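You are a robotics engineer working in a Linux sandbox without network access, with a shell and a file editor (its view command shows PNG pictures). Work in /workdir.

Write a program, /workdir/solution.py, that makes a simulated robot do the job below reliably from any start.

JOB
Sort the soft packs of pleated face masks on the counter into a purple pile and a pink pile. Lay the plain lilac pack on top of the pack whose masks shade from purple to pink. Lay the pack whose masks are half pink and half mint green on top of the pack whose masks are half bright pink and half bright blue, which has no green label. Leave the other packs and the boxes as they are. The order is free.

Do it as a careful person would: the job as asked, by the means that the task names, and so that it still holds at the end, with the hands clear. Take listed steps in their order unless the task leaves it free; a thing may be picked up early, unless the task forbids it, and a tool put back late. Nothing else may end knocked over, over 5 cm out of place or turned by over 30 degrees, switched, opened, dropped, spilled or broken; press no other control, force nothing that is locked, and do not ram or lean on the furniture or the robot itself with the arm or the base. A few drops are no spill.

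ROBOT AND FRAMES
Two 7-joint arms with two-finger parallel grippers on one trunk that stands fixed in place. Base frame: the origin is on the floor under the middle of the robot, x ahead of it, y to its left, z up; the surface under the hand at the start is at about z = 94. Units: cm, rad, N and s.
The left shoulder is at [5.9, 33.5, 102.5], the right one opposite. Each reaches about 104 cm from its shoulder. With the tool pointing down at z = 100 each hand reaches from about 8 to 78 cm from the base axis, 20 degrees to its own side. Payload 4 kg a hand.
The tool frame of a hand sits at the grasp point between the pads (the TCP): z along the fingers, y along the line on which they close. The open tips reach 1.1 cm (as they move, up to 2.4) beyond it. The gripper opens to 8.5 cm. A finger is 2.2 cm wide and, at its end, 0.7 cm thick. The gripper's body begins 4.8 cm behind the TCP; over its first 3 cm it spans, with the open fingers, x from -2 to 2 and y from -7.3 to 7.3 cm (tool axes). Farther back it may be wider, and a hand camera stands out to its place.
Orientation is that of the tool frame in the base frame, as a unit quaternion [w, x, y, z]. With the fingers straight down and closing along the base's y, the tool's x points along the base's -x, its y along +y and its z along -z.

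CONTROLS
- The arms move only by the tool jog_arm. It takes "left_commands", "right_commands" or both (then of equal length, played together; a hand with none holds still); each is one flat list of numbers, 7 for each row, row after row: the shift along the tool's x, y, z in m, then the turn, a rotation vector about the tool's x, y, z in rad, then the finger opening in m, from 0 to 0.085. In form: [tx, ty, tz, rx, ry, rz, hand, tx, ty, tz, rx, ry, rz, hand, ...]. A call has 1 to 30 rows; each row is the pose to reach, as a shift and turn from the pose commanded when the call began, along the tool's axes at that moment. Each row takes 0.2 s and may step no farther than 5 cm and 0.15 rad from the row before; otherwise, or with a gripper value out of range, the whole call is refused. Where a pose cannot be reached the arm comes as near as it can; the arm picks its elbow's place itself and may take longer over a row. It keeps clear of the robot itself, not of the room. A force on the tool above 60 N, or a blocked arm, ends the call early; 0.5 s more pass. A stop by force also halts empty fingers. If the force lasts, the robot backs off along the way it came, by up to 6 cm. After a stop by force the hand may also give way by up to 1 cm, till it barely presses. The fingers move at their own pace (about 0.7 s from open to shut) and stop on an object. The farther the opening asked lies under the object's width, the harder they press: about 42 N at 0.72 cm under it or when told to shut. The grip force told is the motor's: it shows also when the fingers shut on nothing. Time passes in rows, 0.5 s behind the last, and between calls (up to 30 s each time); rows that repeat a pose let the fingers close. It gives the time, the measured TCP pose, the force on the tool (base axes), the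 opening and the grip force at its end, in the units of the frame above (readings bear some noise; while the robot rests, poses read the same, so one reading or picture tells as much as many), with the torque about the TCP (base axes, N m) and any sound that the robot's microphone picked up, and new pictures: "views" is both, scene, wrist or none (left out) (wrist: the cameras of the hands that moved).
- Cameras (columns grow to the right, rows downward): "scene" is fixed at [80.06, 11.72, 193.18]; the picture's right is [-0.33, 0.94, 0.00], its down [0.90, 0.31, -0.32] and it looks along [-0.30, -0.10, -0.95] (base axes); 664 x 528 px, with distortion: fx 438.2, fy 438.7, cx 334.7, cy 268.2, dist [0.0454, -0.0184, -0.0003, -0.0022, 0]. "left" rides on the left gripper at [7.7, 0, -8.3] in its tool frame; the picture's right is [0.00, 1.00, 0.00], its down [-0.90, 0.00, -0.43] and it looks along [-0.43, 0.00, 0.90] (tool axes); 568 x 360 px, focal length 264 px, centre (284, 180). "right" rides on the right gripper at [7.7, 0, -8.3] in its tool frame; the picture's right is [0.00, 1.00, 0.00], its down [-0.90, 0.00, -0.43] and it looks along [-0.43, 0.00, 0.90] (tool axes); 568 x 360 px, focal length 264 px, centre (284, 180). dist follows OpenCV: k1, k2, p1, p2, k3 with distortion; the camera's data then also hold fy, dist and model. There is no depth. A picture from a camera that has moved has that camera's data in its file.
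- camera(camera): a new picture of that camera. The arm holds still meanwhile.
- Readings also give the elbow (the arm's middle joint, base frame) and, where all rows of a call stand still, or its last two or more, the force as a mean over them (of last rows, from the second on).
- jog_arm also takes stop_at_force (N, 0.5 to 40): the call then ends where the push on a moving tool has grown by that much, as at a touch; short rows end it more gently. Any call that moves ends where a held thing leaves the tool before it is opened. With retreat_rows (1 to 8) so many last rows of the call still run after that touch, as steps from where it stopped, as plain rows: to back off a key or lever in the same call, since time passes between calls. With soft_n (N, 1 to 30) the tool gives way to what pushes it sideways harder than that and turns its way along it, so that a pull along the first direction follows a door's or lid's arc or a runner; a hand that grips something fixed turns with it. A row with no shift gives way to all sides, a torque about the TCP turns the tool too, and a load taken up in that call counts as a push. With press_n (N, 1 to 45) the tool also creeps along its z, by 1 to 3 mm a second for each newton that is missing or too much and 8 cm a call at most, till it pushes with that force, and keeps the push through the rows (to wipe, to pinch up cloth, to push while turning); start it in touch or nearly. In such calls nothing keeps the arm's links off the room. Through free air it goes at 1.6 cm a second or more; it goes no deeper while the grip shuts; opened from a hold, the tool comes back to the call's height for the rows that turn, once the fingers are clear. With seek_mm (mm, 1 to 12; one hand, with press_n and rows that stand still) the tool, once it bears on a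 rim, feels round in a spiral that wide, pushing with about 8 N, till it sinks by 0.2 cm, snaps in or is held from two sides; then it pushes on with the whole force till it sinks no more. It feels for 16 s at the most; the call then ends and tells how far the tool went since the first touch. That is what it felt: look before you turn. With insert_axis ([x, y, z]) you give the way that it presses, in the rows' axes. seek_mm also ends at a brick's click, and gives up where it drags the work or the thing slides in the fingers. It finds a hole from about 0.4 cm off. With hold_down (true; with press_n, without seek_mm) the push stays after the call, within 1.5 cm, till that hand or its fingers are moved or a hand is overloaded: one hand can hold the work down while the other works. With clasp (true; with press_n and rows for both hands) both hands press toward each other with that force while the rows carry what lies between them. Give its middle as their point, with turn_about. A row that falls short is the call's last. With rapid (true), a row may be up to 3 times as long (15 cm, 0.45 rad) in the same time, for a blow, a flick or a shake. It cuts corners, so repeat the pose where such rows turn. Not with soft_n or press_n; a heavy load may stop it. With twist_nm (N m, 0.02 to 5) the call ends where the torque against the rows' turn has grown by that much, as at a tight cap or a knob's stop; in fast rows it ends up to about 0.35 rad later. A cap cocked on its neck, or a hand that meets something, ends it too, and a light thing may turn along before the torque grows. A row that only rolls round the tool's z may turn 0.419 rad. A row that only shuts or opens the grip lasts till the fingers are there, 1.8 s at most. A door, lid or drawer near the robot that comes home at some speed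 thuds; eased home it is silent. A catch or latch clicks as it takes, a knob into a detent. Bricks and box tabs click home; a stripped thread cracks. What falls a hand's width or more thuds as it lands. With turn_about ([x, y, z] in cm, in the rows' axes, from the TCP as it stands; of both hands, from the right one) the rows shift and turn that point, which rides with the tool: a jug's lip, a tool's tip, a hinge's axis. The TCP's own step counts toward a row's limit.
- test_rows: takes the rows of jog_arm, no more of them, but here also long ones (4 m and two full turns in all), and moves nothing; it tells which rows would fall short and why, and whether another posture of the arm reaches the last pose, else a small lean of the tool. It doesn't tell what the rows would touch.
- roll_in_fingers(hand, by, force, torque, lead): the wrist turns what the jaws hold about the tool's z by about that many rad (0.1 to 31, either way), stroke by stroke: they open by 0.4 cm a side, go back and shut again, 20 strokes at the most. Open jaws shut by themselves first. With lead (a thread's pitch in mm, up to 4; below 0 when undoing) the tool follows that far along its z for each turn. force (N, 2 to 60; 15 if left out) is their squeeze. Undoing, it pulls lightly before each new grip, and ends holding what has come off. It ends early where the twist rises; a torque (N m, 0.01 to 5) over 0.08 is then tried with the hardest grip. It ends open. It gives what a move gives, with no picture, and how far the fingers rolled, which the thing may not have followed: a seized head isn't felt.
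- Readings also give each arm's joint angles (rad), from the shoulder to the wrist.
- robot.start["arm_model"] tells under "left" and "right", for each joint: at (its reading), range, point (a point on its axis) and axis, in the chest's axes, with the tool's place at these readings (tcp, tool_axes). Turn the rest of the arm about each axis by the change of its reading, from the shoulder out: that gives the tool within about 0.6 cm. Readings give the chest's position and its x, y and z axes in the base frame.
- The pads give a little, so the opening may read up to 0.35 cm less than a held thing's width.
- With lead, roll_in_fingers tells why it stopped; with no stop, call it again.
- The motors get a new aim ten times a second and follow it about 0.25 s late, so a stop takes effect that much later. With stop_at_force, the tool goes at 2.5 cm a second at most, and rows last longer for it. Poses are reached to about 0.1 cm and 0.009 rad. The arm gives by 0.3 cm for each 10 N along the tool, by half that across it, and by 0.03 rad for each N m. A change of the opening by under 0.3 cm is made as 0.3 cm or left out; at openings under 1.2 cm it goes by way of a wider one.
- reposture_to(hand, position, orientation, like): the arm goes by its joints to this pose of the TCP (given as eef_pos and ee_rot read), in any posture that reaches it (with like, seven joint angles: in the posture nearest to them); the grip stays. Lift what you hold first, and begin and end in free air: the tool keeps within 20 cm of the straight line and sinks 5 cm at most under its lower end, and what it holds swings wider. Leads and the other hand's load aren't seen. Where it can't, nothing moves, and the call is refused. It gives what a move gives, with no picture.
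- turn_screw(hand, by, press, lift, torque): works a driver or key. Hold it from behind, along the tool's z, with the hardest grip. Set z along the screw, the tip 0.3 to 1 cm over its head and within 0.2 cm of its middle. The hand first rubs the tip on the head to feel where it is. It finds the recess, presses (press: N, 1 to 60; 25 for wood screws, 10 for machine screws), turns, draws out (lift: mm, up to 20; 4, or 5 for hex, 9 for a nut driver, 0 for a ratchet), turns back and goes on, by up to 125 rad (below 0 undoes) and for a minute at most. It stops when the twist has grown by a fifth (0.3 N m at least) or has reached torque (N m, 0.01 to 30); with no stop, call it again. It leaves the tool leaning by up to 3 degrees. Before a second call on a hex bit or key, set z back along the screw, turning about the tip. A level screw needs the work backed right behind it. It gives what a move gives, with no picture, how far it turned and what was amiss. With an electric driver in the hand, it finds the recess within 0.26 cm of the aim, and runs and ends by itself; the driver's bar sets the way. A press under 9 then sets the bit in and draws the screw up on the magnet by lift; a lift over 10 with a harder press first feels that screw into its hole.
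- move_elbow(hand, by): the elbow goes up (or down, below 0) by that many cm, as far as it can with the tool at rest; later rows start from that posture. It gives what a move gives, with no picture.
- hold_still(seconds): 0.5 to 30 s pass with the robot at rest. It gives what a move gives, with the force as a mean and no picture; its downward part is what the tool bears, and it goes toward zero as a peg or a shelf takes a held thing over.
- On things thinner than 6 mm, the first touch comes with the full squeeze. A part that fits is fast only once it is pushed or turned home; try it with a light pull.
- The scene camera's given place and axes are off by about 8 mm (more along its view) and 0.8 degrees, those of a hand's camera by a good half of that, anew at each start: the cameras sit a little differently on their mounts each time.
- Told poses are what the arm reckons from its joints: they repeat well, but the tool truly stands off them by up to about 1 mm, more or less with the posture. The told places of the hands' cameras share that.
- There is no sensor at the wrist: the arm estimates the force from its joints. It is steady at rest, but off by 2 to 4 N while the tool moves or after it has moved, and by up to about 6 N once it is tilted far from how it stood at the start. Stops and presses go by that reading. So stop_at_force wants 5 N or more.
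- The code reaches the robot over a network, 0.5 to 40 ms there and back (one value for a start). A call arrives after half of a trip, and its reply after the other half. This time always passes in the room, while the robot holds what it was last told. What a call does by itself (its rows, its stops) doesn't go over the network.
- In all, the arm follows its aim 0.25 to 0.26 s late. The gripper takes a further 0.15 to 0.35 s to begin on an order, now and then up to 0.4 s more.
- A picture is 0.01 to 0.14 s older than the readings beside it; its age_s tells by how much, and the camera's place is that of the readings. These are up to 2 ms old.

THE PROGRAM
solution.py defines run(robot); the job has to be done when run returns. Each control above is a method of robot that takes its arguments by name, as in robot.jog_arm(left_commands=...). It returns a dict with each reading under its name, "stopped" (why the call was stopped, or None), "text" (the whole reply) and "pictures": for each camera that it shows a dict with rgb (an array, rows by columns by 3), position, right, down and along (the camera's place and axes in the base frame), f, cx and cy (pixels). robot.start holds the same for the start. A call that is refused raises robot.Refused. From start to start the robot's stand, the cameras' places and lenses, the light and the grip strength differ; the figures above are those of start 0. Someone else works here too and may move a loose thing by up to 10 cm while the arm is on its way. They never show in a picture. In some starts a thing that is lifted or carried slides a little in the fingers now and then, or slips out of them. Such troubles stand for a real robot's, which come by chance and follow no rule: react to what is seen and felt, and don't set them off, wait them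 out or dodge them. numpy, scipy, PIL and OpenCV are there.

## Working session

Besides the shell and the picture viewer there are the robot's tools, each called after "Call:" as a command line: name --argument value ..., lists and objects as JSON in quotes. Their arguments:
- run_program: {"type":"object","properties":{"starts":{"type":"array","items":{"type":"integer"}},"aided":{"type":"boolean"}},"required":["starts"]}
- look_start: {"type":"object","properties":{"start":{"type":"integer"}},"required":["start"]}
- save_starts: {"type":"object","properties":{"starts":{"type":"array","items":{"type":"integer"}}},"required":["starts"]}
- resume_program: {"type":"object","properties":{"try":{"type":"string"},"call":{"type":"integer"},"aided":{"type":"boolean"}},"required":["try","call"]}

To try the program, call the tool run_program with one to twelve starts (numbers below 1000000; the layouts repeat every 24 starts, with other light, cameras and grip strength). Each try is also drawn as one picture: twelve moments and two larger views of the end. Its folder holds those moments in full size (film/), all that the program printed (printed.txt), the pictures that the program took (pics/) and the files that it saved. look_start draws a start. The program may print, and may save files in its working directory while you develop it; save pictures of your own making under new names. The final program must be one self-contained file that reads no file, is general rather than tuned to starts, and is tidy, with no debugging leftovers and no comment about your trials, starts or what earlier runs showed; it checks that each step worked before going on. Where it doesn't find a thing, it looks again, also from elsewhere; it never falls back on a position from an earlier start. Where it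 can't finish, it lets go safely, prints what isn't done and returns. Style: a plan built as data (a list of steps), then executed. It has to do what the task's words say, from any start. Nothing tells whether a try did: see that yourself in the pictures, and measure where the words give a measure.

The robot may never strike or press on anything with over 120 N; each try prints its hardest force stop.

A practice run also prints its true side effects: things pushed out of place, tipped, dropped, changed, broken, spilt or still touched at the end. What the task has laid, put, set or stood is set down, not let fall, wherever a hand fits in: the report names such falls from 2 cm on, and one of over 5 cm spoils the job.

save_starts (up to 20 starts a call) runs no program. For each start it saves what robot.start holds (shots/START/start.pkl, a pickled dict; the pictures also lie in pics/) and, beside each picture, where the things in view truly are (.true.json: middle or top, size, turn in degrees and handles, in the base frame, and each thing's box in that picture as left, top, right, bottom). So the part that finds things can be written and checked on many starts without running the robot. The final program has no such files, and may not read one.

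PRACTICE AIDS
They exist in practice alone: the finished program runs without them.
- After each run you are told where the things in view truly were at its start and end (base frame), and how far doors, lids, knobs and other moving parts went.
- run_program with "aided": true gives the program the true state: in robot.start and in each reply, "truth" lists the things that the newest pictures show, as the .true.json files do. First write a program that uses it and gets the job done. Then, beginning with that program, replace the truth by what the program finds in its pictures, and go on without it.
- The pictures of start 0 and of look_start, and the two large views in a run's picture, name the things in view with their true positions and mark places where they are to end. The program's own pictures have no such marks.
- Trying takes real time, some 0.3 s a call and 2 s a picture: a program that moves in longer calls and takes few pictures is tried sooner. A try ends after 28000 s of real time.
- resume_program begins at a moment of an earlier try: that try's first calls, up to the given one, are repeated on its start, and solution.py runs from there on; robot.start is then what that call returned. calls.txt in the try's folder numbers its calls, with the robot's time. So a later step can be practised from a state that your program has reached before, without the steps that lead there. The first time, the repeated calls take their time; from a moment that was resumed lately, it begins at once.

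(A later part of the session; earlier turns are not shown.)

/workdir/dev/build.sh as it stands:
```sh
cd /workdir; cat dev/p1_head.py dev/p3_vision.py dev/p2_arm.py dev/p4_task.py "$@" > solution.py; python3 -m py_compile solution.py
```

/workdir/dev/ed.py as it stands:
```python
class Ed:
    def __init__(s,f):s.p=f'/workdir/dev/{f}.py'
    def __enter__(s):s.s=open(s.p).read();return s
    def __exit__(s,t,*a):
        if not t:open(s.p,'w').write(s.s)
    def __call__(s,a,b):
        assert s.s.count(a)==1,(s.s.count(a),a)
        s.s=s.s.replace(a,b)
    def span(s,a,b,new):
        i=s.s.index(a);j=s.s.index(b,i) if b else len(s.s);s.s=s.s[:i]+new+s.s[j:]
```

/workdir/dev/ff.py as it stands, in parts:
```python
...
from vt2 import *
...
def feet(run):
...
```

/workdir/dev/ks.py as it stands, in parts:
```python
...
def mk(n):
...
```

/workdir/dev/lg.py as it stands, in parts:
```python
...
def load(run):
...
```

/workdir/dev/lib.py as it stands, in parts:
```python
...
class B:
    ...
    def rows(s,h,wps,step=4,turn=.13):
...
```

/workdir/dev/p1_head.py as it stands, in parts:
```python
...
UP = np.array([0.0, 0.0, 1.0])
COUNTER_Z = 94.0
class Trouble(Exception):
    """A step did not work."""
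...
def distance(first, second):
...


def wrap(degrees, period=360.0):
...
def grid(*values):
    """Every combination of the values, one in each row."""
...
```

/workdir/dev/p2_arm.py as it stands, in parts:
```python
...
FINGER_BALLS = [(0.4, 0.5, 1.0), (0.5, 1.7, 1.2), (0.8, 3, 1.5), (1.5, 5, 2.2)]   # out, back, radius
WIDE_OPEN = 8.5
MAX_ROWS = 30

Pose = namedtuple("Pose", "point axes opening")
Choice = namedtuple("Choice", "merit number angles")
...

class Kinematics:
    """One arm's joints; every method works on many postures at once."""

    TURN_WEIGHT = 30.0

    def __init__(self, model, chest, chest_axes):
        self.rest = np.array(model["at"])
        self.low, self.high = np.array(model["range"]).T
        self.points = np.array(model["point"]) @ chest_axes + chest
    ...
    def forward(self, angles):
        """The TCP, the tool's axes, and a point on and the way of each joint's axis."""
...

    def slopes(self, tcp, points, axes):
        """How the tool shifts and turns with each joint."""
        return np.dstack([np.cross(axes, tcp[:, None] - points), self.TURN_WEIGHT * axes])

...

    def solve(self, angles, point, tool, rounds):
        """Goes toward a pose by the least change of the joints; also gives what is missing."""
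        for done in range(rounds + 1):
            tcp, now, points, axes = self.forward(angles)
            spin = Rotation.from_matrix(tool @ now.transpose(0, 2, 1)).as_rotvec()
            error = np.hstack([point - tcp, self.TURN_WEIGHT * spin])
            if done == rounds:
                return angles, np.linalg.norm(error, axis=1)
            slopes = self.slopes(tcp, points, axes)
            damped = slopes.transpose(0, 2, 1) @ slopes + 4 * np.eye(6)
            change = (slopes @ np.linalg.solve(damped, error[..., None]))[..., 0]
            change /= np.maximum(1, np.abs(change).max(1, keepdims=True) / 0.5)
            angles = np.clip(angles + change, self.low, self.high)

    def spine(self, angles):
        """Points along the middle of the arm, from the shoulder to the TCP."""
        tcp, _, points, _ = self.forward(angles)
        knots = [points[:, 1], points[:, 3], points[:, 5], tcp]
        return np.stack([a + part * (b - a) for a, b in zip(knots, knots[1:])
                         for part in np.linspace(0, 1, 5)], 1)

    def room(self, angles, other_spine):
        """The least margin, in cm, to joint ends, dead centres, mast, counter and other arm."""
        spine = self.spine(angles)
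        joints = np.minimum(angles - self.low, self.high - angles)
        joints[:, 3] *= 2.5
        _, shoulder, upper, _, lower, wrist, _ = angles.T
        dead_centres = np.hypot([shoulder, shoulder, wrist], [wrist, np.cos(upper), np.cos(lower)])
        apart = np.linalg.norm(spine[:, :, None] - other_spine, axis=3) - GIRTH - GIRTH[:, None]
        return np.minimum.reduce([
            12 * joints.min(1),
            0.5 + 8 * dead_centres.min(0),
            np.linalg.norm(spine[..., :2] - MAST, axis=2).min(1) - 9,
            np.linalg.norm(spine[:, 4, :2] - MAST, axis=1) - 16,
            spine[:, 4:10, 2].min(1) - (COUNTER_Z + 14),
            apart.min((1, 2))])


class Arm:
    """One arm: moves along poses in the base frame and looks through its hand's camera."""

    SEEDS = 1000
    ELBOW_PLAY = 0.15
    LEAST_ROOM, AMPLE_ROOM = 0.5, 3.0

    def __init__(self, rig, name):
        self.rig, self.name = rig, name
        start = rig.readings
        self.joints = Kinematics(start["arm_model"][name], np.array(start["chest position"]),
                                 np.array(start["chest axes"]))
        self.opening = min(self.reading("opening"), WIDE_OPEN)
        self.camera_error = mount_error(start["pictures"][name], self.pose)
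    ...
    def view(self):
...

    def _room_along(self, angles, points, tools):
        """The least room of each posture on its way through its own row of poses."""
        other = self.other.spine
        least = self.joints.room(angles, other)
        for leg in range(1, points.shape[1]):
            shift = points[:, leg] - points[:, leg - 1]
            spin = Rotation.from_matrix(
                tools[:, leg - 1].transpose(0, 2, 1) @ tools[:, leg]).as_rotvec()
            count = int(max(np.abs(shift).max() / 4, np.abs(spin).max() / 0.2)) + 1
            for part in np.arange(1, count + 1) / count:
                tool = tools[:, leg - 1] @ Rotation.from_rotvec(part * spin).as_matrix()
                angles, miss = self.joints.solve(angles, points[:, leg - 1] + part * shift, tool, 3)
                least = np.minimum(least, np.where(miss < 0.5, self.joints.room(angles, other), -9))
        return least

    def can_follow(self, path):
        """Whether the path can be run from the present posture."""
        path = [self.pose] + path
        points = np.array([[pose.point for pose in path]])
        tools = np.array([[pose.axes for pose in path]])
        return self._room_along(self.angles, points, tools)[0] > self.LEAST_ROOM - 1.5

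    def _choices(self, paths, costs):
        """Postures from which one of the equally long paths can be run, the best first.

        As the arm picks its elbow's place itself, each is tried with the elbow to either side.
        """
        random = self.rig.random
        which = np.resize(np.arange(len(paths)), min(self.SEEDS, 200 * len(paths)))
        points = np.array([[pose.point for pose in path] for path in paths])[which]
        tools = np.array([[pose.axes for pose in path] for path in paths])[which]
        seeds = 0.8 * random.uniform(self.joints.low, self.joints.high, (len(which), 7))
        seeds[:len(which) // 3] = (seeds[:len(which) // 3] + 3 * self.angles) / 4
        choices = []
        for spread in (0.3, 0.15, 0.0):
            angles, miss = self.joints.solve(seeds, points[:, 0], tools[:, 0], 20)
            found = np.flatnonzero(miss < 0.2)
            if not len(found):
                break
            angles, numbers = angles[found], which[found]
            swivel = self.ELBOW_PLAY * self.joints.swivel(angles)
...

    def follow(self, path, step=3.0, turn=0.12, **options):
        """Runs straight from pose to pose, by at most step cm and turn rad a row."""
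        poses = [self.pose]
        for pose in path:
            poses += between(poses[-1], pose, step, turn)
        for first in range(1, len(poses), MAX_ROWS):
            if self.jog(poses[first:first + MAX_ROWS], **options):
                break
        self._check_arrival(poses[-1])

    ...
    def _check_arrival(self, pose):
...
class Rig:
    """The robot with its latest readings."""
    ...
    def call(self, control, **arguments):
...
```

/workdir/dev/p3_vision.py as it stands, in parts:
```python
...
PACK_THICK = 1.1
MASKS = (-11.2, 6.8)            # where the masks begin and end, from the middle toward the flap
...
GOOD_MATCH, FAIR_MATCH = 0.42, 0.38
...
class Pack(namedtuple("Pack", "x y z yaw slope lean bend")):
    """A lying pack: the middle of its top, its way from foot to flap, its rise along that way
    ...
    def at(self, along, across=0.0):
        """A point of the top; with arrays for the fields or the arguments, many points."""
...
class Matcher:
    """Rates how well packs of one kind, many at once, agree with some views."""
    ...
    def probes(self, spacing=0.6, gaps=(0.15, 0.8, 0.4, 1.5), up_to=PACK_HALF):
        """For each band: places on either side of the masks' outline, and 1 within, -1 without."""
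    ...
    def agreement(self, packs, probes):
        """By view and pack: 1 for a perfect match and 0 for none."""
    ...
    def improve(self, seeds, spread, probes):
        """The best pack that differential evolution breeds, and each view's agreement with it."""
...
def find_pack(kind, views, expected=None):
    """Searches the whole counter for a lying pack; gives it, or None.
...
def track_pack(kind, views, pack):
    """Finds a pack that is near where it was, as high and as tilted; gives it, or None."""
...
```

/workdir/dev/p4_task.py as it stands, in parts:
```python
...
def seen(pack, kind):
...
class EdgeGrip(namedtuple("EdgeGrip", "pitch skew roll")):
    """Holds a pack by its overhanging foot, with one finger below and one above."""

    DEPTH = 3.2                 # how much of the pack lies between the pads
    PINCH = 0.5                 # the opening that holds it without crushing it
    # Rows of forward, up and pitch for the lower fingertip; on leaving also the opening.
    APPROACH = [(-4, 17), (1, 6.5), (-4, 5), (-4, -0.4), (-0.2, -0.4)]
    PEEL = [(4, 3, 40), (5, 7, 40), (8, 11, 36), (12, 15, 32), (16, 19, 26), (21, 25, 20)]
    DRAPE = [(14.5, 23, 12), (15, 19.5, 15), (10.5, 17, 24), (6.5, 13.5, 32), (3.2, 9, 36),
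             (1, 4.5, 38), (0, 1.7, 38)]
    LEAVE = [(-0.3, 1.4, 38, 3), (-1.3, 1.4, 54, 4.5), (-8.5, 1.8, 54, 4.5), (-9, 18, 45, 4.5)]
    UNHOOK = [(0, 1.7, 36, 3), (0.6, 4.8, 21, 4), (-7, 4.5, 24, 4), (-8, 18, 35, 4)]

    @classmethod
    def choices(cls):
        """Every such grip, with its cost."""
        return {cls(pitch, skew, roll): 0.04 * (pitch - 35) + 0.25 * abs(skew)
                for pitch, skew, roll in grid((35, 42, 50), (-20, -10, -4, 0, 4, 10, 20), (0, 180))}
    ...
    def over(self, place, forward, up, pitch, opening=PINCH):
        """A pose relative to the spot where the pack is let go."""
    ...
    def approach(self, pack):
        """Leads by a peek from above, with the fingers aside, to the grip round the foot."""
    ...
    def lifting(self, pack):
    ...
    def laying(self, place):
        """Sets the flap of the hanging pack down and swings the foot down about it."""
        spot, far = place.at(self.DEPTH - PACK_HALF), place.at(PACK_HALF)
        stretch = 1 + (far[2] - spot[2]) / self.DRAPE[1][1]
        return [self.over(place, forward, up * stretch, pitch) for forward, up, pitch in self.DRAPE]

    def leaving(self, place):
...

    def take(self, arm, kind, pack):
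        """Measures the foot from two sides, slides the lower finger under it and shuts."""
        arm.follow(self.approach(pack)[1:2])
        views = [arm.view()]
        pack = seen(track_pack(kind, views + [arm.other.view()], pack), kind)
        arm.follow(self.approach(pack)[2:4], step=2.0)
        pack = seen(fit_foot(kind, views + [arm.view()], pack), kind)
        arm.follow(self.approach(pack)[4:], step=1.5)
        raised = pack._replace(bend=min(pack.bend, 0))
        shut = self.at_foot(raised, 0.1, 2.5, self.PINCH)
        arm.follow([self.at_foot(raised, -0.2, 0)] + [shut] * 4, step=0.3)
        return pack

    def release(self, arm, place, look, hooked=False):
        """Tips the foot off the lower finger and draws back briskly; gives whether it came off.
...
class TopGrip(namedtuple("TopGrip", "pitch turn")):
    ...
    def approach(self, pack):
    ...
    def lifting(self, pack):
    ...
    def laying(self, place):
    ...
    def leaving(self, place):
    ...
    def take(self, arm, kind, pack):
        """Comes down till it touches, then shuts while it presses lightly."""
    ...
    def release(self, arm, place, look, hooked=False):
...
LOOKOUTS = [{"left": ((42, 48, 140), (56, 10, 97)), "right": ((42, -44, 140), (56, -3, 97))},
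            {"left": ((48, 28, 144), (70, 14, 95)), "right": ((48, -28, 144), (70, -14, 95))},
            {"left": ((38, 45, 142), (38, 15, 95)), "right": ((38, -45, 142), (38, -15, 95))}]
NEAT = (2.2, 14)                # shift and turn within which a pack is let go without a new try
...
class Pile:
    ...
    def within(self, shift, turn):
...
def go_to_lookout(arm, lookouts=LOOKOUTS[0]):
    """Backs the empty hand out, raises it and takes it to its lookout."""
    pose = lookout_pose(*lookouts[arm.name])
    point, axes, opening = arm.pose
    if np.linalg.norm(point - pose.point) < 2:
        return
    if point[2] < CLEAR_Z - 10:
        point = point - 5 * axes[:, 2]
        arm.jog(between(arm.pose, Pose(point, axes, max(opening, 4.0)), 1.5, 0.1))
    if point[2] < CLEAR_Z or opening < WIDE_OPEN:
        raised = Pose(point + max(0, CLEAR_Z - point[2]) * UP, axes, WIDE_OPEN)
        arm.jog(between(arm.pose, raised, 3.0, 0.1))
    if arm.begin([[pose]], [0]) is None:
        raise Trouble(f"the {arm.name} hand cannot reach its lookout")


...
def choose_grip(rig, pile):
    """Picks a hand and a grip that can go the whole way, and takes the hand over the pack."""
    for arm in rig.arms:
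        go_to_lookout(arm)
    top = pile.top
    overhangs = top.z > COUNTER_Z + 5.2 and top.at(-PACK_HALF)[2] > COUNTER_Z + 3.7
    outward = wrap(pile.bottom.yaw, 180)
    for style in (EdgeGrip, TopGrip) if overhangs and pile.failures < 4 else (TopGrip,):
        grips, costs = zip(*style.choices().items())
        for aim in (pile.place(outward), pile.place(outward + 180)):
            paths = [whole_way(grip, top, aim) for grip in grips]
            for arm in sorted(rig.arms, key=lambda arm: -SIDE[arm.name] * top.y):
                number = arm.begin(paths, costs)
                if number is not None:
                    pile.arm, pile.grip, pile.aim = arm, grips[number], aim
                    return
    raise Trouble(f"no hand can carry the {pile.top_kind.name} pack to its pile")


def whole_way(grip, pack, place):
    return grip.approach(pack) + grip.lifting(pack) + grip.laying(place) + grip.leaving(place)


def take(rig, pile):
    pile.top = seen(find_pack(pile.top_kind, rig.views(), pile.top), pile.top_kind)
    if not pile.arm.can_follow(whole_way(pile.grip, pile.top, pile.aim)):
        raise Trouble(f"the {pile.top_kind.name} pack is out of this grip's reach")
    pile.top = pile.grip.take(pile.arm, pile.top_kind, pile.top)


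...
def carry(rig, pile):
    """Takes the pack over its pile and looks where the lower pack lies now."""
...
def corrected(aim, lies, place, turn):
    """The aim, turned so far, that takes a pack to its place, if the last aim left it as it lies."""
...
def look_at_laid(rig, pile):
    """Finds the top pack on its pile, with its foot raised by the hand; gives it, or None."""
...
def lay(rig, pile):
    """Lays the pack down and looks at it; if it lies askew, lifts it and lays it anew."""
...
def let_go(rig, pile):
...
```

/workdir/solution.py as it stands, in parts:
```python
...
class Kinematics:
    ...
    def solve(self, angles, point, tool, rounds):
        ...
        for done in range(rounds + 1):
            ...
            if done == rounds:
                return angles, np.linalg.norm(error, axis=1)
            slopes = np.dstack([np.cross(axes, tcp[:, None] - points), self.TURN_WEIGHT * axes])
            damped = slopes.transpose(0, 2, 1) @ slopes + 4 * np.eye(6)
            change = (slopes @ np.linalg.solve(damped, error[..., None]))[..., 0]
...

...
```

```bash
cd /workdir/dev && cp p2_arm.py p2_v39.py && cp p4_task.py p4_v39.py && python3 - <<'E'
from ed import Ed
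with Ed('p2_arm') as R:
    R.span('    def slopes(self','    def solve(','')
    R('''            slopes = self.slopes(tcp, points, axes)
''','''            slopes = np.dstack([np.cross(axes, tcp[:, None] - points), self.TURN_WEIGHT * axes])
''')
    R('''    ELBOW_PLAY = 0.15
''','')
    R('''class Kinematics:''','''def stack(paths):
    """The points and the tool's axes along some equally long paths."""
    return (np.array([[pose.point for pose in path] for path in paths]),
            np.array([[pose.axes for pose in path] for path in paths]))


class Kinematics:''')
    R('''    def spine(self, angles):''','''    def sway(self, first, last):
        """How far the tool tips and dips, in rad, as the joints go evenly from first to last."""
        parts = np.linspace(0, 1, 5)
        tcps, tools, _, _ = zip(*[self.forward(first + part * (last - first)) for part in parts])
        states = np.dstack([np.array(tools)[:, :, 2], np.array(tcps)[..., 2:] / self.TURN_WEIGHT])
        steady = states[0] + parts[:, None, None] * (states[-1] - states[0])
        return np.linalg.norm(states - steady, axis=2).max(0)

    def spine(self, angles):''')
    R('''        _, shoulder, upper, _, lower, wrist, _ = angles.T
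        dead_centres = np.hypot([shoulder, shoulder, wrist], [wrist, np.cos(upper), np.cos(lower)])
''','''        dead_centre = np.minimum(np.hypot(angles[:, 1], np.cos(angles[:, 2])), np.abs(angles[:, 5]))
''')
    R("0.5 + 8 * dead_centres.min(0),","8 * dead_centre,")
    R.span('    def _room_along(','    def follow(','''    def _room_along(self, angles, points, tools):
        """The least room of each posture on its way along its own path, and its last posture."""
        other = self.other.spine
        least = self.joints.room(angles, other)
        for leg in range(1, points.shape[1]):
            shift = points[:, leg] - points[:, leg - 1]
            spin = Rotation.from_matrix(
                tools[:, leg - 1].transpose(0, 2, 1) @ tools[:, leg]).as_rotvec()
            count = int(max(np.abs(shift).max() / 4, np.abs(spin).max() / 0.2)) + 1
            for part in np.arange(1, count + 1) / count:
                tool = tools[:, leg - 1] @ Rotation.from_rotvec(part * spin).as_matrix()
                angles, miss = self.joints.solve(angles, points[:, leg - 1] + part * shift, tool, 3)
                least = np.minimum(least, np.where(miss < 0.5, self.joints.room(angles, other), -9))
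        return least, angles

    def can_follow(self, path):
        """Whether the path can be run from the present posture."""
        room, _ = self._room_along(self.angles, *stack([[self.pose] + path]))
        return room[0] > self.LEAST_ROOM - 1.5

    def _rate(self, seeds, ways, which):
        """The posture near each seed at the start of its way, and the least room along that way."""
        starts, rooms, last = [], [], self.angles
        for paths in zip(*ways):
            points, tools = (values[which] for values in stack(paths))
            start, miss = self.joints.solve(seeds, points[:, 0], tools[:, 0], 20)
            if paths[0][0].opening < HOLDING:
                rooms.append(4.5 - 8 * self.joints.sway(last, start))
            room, last = self._room_along(start, points, tools)
            rooms.append(np.where(miss < 0.2, room, -9))
            starts.append(start)
            seeds = self.rig.random.normal(last, 0.5)
        return starts[0], np.min(rooms, 0)

    def _choices(self, ways, costs):
        """Postures from which one of the ways can be gone, the best first."""
        random = self.rig.random
        which = np.resize(np.arange(len(ways)), min(self.SEEDS, 200 * len(ways)))
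        seeds = 0.8 * random.uniform(self.joints.low, self.joints.high, (len(which), 7))
        seeds[:len(which) // 3] = (seeds[:len(which) // 3] + 3 * self.angles) / 4
        choices = []
        for spread in (0.3, 0.15, 0.0):
            angles, room = self._rate(seeds, ways, which)
            merit = (np.minimum(room, self.AMPLE_ROOM) - 10 * (room < self.LEAST_ROOM)
                     - np.array(costs)[which] - 0.3 * np.abs(angles - self.angles).max(1))
            choices += [Choice(merit[i], which[i], angles[i])
                        for i in np.flatnonzero(room >= self.LEAST_ROOM)]
            best = np.argsort(-merit)[:12]
            seeds = random.normal(angles[random.choice(best, len(which))], spread)
        return sorted(choices, key=lambda choice: -choice.merit)

    def begin(self, ways, costs=(0,)):
        """Goes to the start of the best way; gives its number, or None.

        A way is a list of paths. The arm reaches the start of each by its joints, through free air.
        """
        refused = []
        for choice in self._choices(ways, costs):
            if len(refused) >= 6 or any(np.abs(choice.angles - old).max() < 0.7 for old in refused):
                continue
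            pose = ways[choice.number][0][0]
            x, y, z, w = Rotation.from_matrix(pose.axes).as_quat().tolist()
            try:
                self.rig.call("reposture_to", hand=self.name, position=pose.point.tolist(),
                              orientation=[w, x, y, z], like=choice.angles.tolist())
            except Trouble:
                refused.append(choice.angles)
                continue
            self._check_arrival(pose)
            return choice.number
        return None

''')
    R('''WIDE_OPEN = 8.5
''','''WIDE_OPEN = 8.5
HOLDING = 1.0                   # an opening under this holds a pack
''')
with Ed('p4_task') as R:
    R('''DRAPE = [(14.5, 23, 12), (15, 19.5, 15), (10.5, 17, 24), (6.5, 13.5, 32), (3.2, 9, 36),
             (1, 4.5, 38), (0, 1.7, 38)]''','''DRAPE = [(9, 30, 16), (14.5, 23, 12), (15, 19.5, 15), (10.5, 17, 24), (6.5, 13.5, 32),
             (3.2, 9, 36), (1, 4.5, 38), (0, 1.7, 38)]''')
    R("self.DRAPE[1][1]","self.DRAPE[2][1]")
    R("arm.begin([[pose]], [0])","arm.begin([[[pose]]])")
    R('''            paths = [whole_way(grip, top, aim) for grip in grips]
''','''            ways = [[way_up(grip, top), way_down(grip, aim)] for grip in grips]
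''')
    R("arm.begin(paths, costs)","arm.begin(ways, costs)")
    R.span("def whole_way(","def take(",'''def way_up(grip, pack):
    return grip.approach(pack) + grip.lifting(pack)


def way_down(grip, place):
    return grip.laying(place) + grip.leaving(place)


''')
    R("whole_way(pile.grip, pile.top, pile.aim)","way_up(pile.grip, pile.top)")
E
cat > ks3.py <<'E'
from ks import *
import time
np.set_printoptions(precision=2,suppress=True,linewidth=200)
def job(a):
    n,i=a;o=[];rg=np.random.default_rng(n)
    for k in range(2):
        rig,J=mk(n);rig.random=rg;arm=rig.arms[i]
        G,C=zip(*EdgeGrip.choices().items());ways=[[way_up(g,J[i][0]),way_down(g,J[i][1])] for g in G];t=time.time();c=arm._choices(ways,C)[0];t=time.time()-t;g=G[c.number]
        jit=lambda p,s:Pack(*rg.normal(p,(.5*s,.5*s,.4,1.5*s*s,0,0,0)))
        r,e=arm._room_along(rg.normal(c.angles,.05,(40,7)),*stack([way_up(g,jit(J[i][0],1)) for _ in range(40)]))
        rig.readings[arm.name+'_joint angles']=e[0]
        d=arm._choices([[way_down(g,J[i][1])]],[0])[0]
        r2,_=arm._room_along(rg.normal(d.angles,.05,(40,7)),*stack([way_down(g,jit(J[i][1],2)) for _ in range(40)]))
        o.append(f'{n} {arm.name[0]} {np.array(g)} {np.percentile(r,[0,10,50])} {e[0]} -> {d.angles} sway {arm.joints.sway(e[:1],d.angles[None])} {np.percentile(r2,[0,10,50])} {t:.1f}')
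    return '\n'.join(o)
from multiprocessing import Pool
print(*Pool().map(job,[(n,i) for i in(0,1) for n in range(4)]),sep='\n')
E
OMP_NUM_THREADS=1 python3 ks3.py
```

```text
0 l [ 50   0 180] [0.76 0.91 1.65] [-0.31 -0.51 -0.51  2.05  0.08  0.34  1.24] -> [-0.31  0.77 -1.07  1.1  -0.4   0.66  2.7 ] sway [0.28] [0.21 1.49 2.18] 4.8
0 l [50  0  0] [0.58 1.04 1.82] [-0.69 -0.67 -0.59  2.03 -0.63  0.48 -1.28] -> [-0.24  0.69 -0.83  1.1  -0.69  0.72 -0.28] sway [0.19] [1.24 2.33 4.02] 4.8
1 l [42  0  0] [1.05 1.42 2.3 ] [-0.65 -0.79 -0.59  2.05 -0.68  0.57 -1.3 ] -> [-0.15  0.57 -0.75  1.26 -0.88  0.62 -0.19] sway [0.2] [0.07 0.93 3.32] 5.0
1 l [42  0  0] [0.73 1.58 2.37] [-0.65 -0.82 -0.6   2.02 -0.6   0.6  -1.41] -> [-0.16  0.57 -0.77  1.26 -0.86  0.61 -0.2 ] sway [0.2] [0.17 0.83 3.22] 5.1
2 l [ 50   0 180] [2.27 2.47 2.7 ] [-0.64 -0.42 -0.88  1.92  0.3   0.35  0.91] -> [-0.13  0.95 -1.24  0.79  0.08  0.73  2.42] sway [0.23] [-9.    2.72  4.57] 5.2
2 l [ 42   0 180] [1.07 2.27 2.47] [-0.51 -0.35 -0.92  1.88  0.67  0.47  0.53] -> [-0.14  1.   -1.37  0.79  0.27  0.74  2.33] sway [0.23] [-9.    2.39  4.04] 6.2
3 l [ 42   0 180] [1.09 1.37 2.24] [-0.56 -0.57 -0.74  1.99 -0.2   0.38  1.39] -> [-0.19  0.77 -1.02  1.05 -0.37  0.61  2.64] sway [0.19] [0.69 1.7  2.65] 5.6
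3 l [ 42   0 180] [0.79 1.35 2.47] [-0.39 -0.48 -0.79  1.98  0.54  0.48  0.61] -> [-0.24  0.87 -1.29  1.05  0.06  0.58  2.38] sway [0.27] [0.01 1.85 3.25] 5.6
0 r [50  0  0] [-2.28 -0.06  1.61] [-0.69 -0.5  -1.24  1.8   0.51  0.57  0.49] -> [-2.21 -0.91 -2.57  0.37  0.27  0.81  0.85] sway [0.27] [-9.   -9.    1.94] 5.2
0 r [50  0  0] [0.08 0.82 2.06] [ 0.29 -0.06 -0.84  1.83  1.24  1.04 -0.05] -> [ 0.82  0.91 -0.29  0.37  1.18  0.93  0.64] sway [0.21] [-9.   -9.    5.13] 4.8
1 r [42  0  0] [0.25 0.88 1.94] [-0.66  0.26 -2.18  1.93  1.44  1.54 -0.2 ] -> [ 0.55  0.74 -0.85  0.89  1.71  1.06  0.31] sway [0.25] [5.77 5.93 6.65] 5.6
1 r [50  0  0] [0.34 1.97 2.62] [ 0.27 -0.28 -0.76  1.94  1.07  0.96  0.05] -> [ 0.73  0.65 -0.36  0.9   1.37  0.87  0.32] sway [0.19] [3.75 4.48 5.78] 5.5
2 r [35  0  0] [2.51 3.09 4.11] [ 0.39 -0.08 -0.49  1.86  1.26  0.81  0.03] -> [0.8  0.88 0.2  0.41 0.6  0.76 0.81] sway [0.19] [-9.  -9.   3.1] 5.4
2 r [35  0  0] [2.51 3.35 4.16] [ 0.28 -0.14 -0.51  1.89  1.19  0.72  0.11] -> [0.76 0.88 0.03 0.41 0.78 0.79 0.77] sway [0.19] [-9.   -9.    3.45] 5.2
3 r [35  0  0] [-1.76  1.26  2.57] [ 1.73 -0.18  0.52  1.93  1.36  1.22 -0.1 ] -> [1.01 0.75 0.57 0.73 0.4  0.63 0.76] sway [0.12] [1.31 2.03 3.44] 5.5
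3 r [35  0  0] [0.29 1.35 2.48] [ 1.6  -0.21  0.41  1.98  1.37  1.1  -0.08] -> [1.01 0.75 0.57 0.73 0.4  0.63 0.76] sway [0.13] [0.62 2.14 3.15] 5.3
```

```bash
cd /workdir/dev && python3 - <<'E'
from ed import Ed
with Ed('p4_task') as R:
    R.span("def carry(","def corrected(",'''def carry(rig, pile):
    """Takes the pack over its place or, if that is just out of reach, as near to it as it can."""
    place = pile.place(pile.aim.yaw)
    offsets = grid((0, -2, -4), (0, -12, 12, -25, 25))
    aims = [Pack(*place.at(along), place.yaw + turn, *place[4:]) for along, turn in offsets]
    number = pile.arm.begin([[way_down(pile.grip, aim)] for aim in aims],
                            np.abs(offsets) @ (1.5, 0.25))
    if number is None:
        raise Trouble(f"the {pile.bottom_kind.name} pack is out of this grip's reach")
    pile.aim = aims[number]


def take_aim(rig, pile):
    """Looks where the lower pack lies now."""
    for lookouts in LOOKOUTS:
        go_to_lookout(pile.arm.other, lookouts)
        views = rig.views()
        bottom = (track_pack(pile.bottom_kind, views, pile.bottom)
                  or find_pack(pile.bottom_kind, views, pile.bottom))
        if bottom:
            break
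    go_to_lookout(pile.arm.other)
    pile.bottom = seen(bottom, pile.bottom_kind)
    place = pile.place(pile.aim.yaw)
    if pile.arm.can_follow(way_down(pile.grip, place)):
        pile.aim = place
    else:
        carry(rig, pile)


''')
    R("take, lift, carry, lay,","take, lift, carry, take_aim, lay,")
    R.span("def lay(","def let_go(",'''def lay(rig, pile):
    """Lays the pack down and looks at it; if it lies askew, lifts it and lays it anew."""
    arm, grip, place = pile.arm, pile.grip, pile.place(pile.aim.yaw)
    for tries_left in (2, 1, 0):
        laying = grip.laying(pile.aim)[1:]
        arm.follow(laying, step=1.2, turn=0.07)
        lies = look_at_laid(pile)
        pile.top = lies or place
        if pile.within(*NEAT) or not pile.within(8, 40) or not tries_left:
            return
        aims = [corrected(pile.aim, lies, place, share * wrap(place.yaw - lies.yaw))
                for share in (1, 0.5, 0)]
        aims = [aim for aim in aims if arm.can_follow(laying[::-1] + way_down(grip, aim)[1:])]
        if not aims:
            return
        arm.follow(laying[::-1], step=1.5)
        pile.aim = aims[0]


''')
    R("def look_at_laid(rig, pile):","def look_at_laid(pile):")
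    R("lambda: look_at_laid(rig, pile)","lambda: look_at_laid(pile)")
    R("DEPTH = 3.2 ","DEPTH = 2.9 ")
    R('''            arm.follow([self.over(place, *rows[2][:3])] * 4, step=0.3)
            return False''','''            arm.follow([self.over(place, *rows[2][:3])] * 4, step=0.3)
            dragged = Pack(*place.at(rows[2][0]), *place[3:])
            arm.follow(self.lifting(dragged._replace(z=dragged.z + PACK_THICK))[1:], step=1.5)
            return False''')
    R('''        A foot that follows has hooked on the pad and is pinched again. Held higher on a flat
        finger, it lifts off the pad.''','''        A foot that follows has hooked on the pad; it is pinched and lifted again. Held higher on
        a flat finger, it comes off the pad.''')
    R("arm.opening > 1 or","arm.opening > HOLDING or")
    R.span("        way_down = pile.grip.laying(pile.aim)\n","        pile.grip.release(arm, pile.aim, lambda: None)",'''        laying = pile.grip.laying(pile.aim)
        nearest = np.argmin([distance(pose.point, arm.pose.point) for pose in laying])
        if distance(laying[nearest].point, arm.pose.point) > 8:
            nearest = 0
            rise = max(0, laying[0].point[2] - arm.pose.point[2])
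            arm.follow([arm.pose._replace(point=arm.pose.point + rise * UP)], step=1.2)
        arm.follow(laying[nearest:], step=1.2, turn=0.07)
''')
    R("for up in (4, COUNTER_Z + 20 - pack.z)]","for up in (4, 14, COUNTER_Z + 25 - pack.z)]")
with Ed('p3_vision') as R:
    R("rim=0.5","rim=0.7")
with Ed('dbg') as R:
    R("lift carry lay","lift carry take_aim lay")
    R("def trace(*a):","""_init=Rig.__init__
def _dbg_init(self,robot):
    pickle.dump(dict(robot.start),open('start.pkl','wb'));_init(self,robot)
Rig.__init__=_dbg_init
def trace(*a):""")
with Ed('cam') as R:
    R("def load(s): return pickle.load(open(f'/workdir/shots/{s}/start.pkl','rb'))","import glob\ndef load(s): return pickle.load(open((glob.glob(f'/workdir/shots/{s}/start.pkl')+sorted(glob.glob(f'/workdir/runs/*_start{s}/start.pkl')))[0],'rb'))")
E
cd .. && sh dev/build.sh dev/dbg.py && cd dev && python3 ff.py 039_start54 039_start48
```

```text
[ 44.88  17.25 101.5    1.1    0.     0.03   0.  ] [0.38 0.7 ]
[ 45.4  -11.37 101.01  -3.87   0.    -0.11   0.  ] [0.78 0.49]
[ 39.79  22.12 101.57   0.17   0.    -0.04   0.  ] [0.66 0.62]
[ 39.96  -6.1  101.17  -1.34   0.    -0.09   0.  ] [0.54 0.49]
```

View /workdir/dev/v.png

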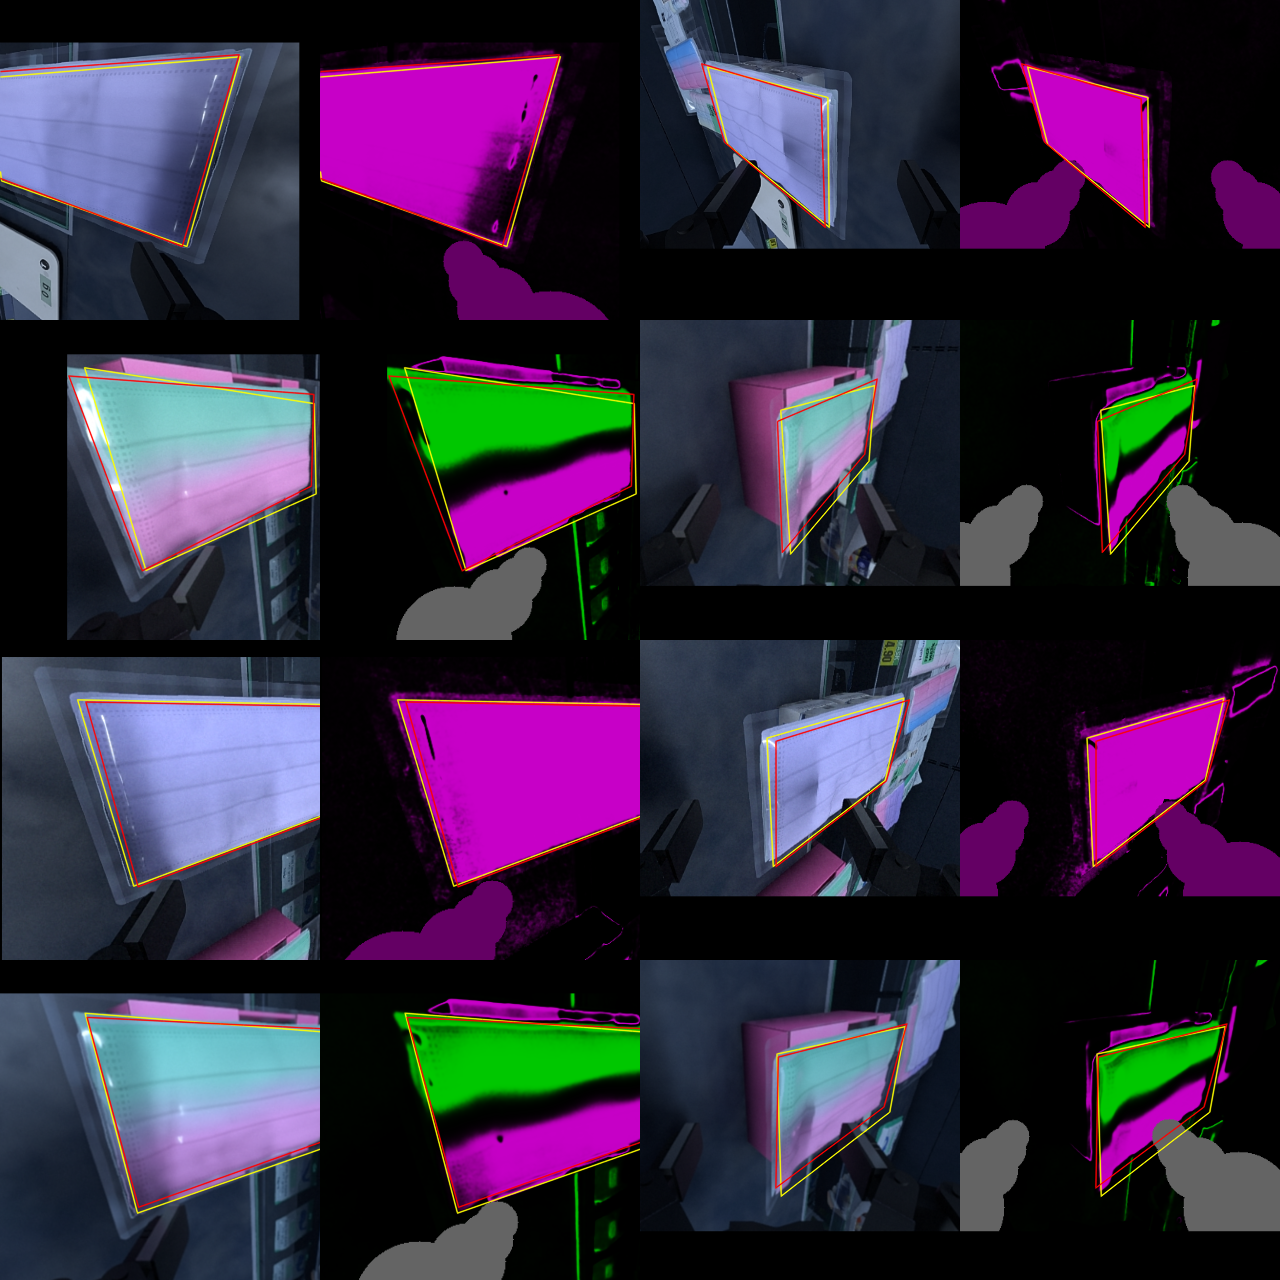

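```bash
cd /workdir/dev && cat > ff3.py <<'E'
from ff import *
np.set_printoptions(precision=2)
D={}
for run in sorted(os.listdir('/workdir/runs')):
  if run[:3] not in('035','036','039','034'):continue
  for n,k,lh,ln in feet(run):
    try:H,N=view(n,lh),view(n,ln)
    except IndexError:continue
    x,y,z,*_=NOM[k];t=Pack(x+OFF[n%4][0],y+OFF[n%4][1],z,0,0,0,0)
    for name,sp in(('free',(0.4,.4,.5,2,0,.04,0)),('yawfix',(0.4,.4,.5,0,0,.04,0)),('bothfix',(0.4,.4,.5,0,0,0,0))):
      m=Matcher(KN[k],[H,N],0);p,s=m.improve(t,sp,m.probes(0.2,[.06,.3,.15,.7],MASKS[0]+4));D.setdefault((k,name),[]).append([*(p.at(-12.5)-t.at(-12.5)),*s])
for k,v in sorted(D.items()):v=np.array(v);print(k,len(v),v.mean(0),v.std(0),v.min(0),v.max(0))
E
python3 ff3.py
```

```text
('lilac', 'bothfix') 12 [-0.21  0.05 -0.22  0.58  0.68] [0.07 0.09 0.05 0.1  0.04] [-0.31 -0.13 -0.28  0.35  0.58] [-0.06  0.16 -0.14  0.67  0.75]
('lilac', 'free') 12 [-0.14 -0.03 -0.29  0.59  0.7 ] [0.06 0.09 0.06 0.09 0.04] [-0.22 -0.17 -0.4   0.38  0.62] [-0.04  0.11 -0.14  0.68  0.76]
('lilac', 'yawfix') 12 [-0.18  0.06 -0.24  0.59  0.69] [0.07 0.09 0.06 0.09 0.04] [-0.31 -0.13 -0.32  0.38  0.63] [-0.07  0.16 -0.13  0.67  0.75]
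('pg', 'bothfix') 8 [-0.01  0.09  0.4   0.6   0.45] [0.18 0.14 0.15 0.05 0.01] [-0.41 -0.14  0.24  0.53  0.43] [0.17 0.27 0.76 0.67 0.46]
('pg', 'free') 8 [0.11 0.29 0.23 0.67 0.5 ] [0.19 0.19 0.1  0.08 0.02] [-0.19  0.03  0.11  0.54  0.47] [0.33 0.61 0.4  0.78 0.52]
('pg', 'yawfix') 8 [-0.01  0.06  0.36  0.61  0.48] [0.14 0.16 0.12 0.05 0.02] [-0.21 -0.2   0.22  0.55  0.45] [0.18 0.3  0.61 0.68 0.5 ]
```

```bash
cd /workdir/dev && python3 - <<'E'
from ed import Ed
with Ed('p3_vision') as R:
    R("(0.4, 0.4, 0.5, 2, 0, 0.04, 0)","(0.4, 0.4, 0.5, 0, 0, 0.04, 0)")
    R("    return Pack(*pack.at(kind.rim), *pack[3:]) if agreement.min() > FAIR_MATCH else None","""    fits = agreement.mean() > GOOD_MATCH and agreement.min() > FAIR_MATCH
    return Pack(*pack.at(kind.rim), *pack[3:]) if fits else None""")
    R("0.42, 0.38","0.42, 0.28")
E
cd .. && sh dev/build.sh dev/dbg.py
```

```text
(no output)
```

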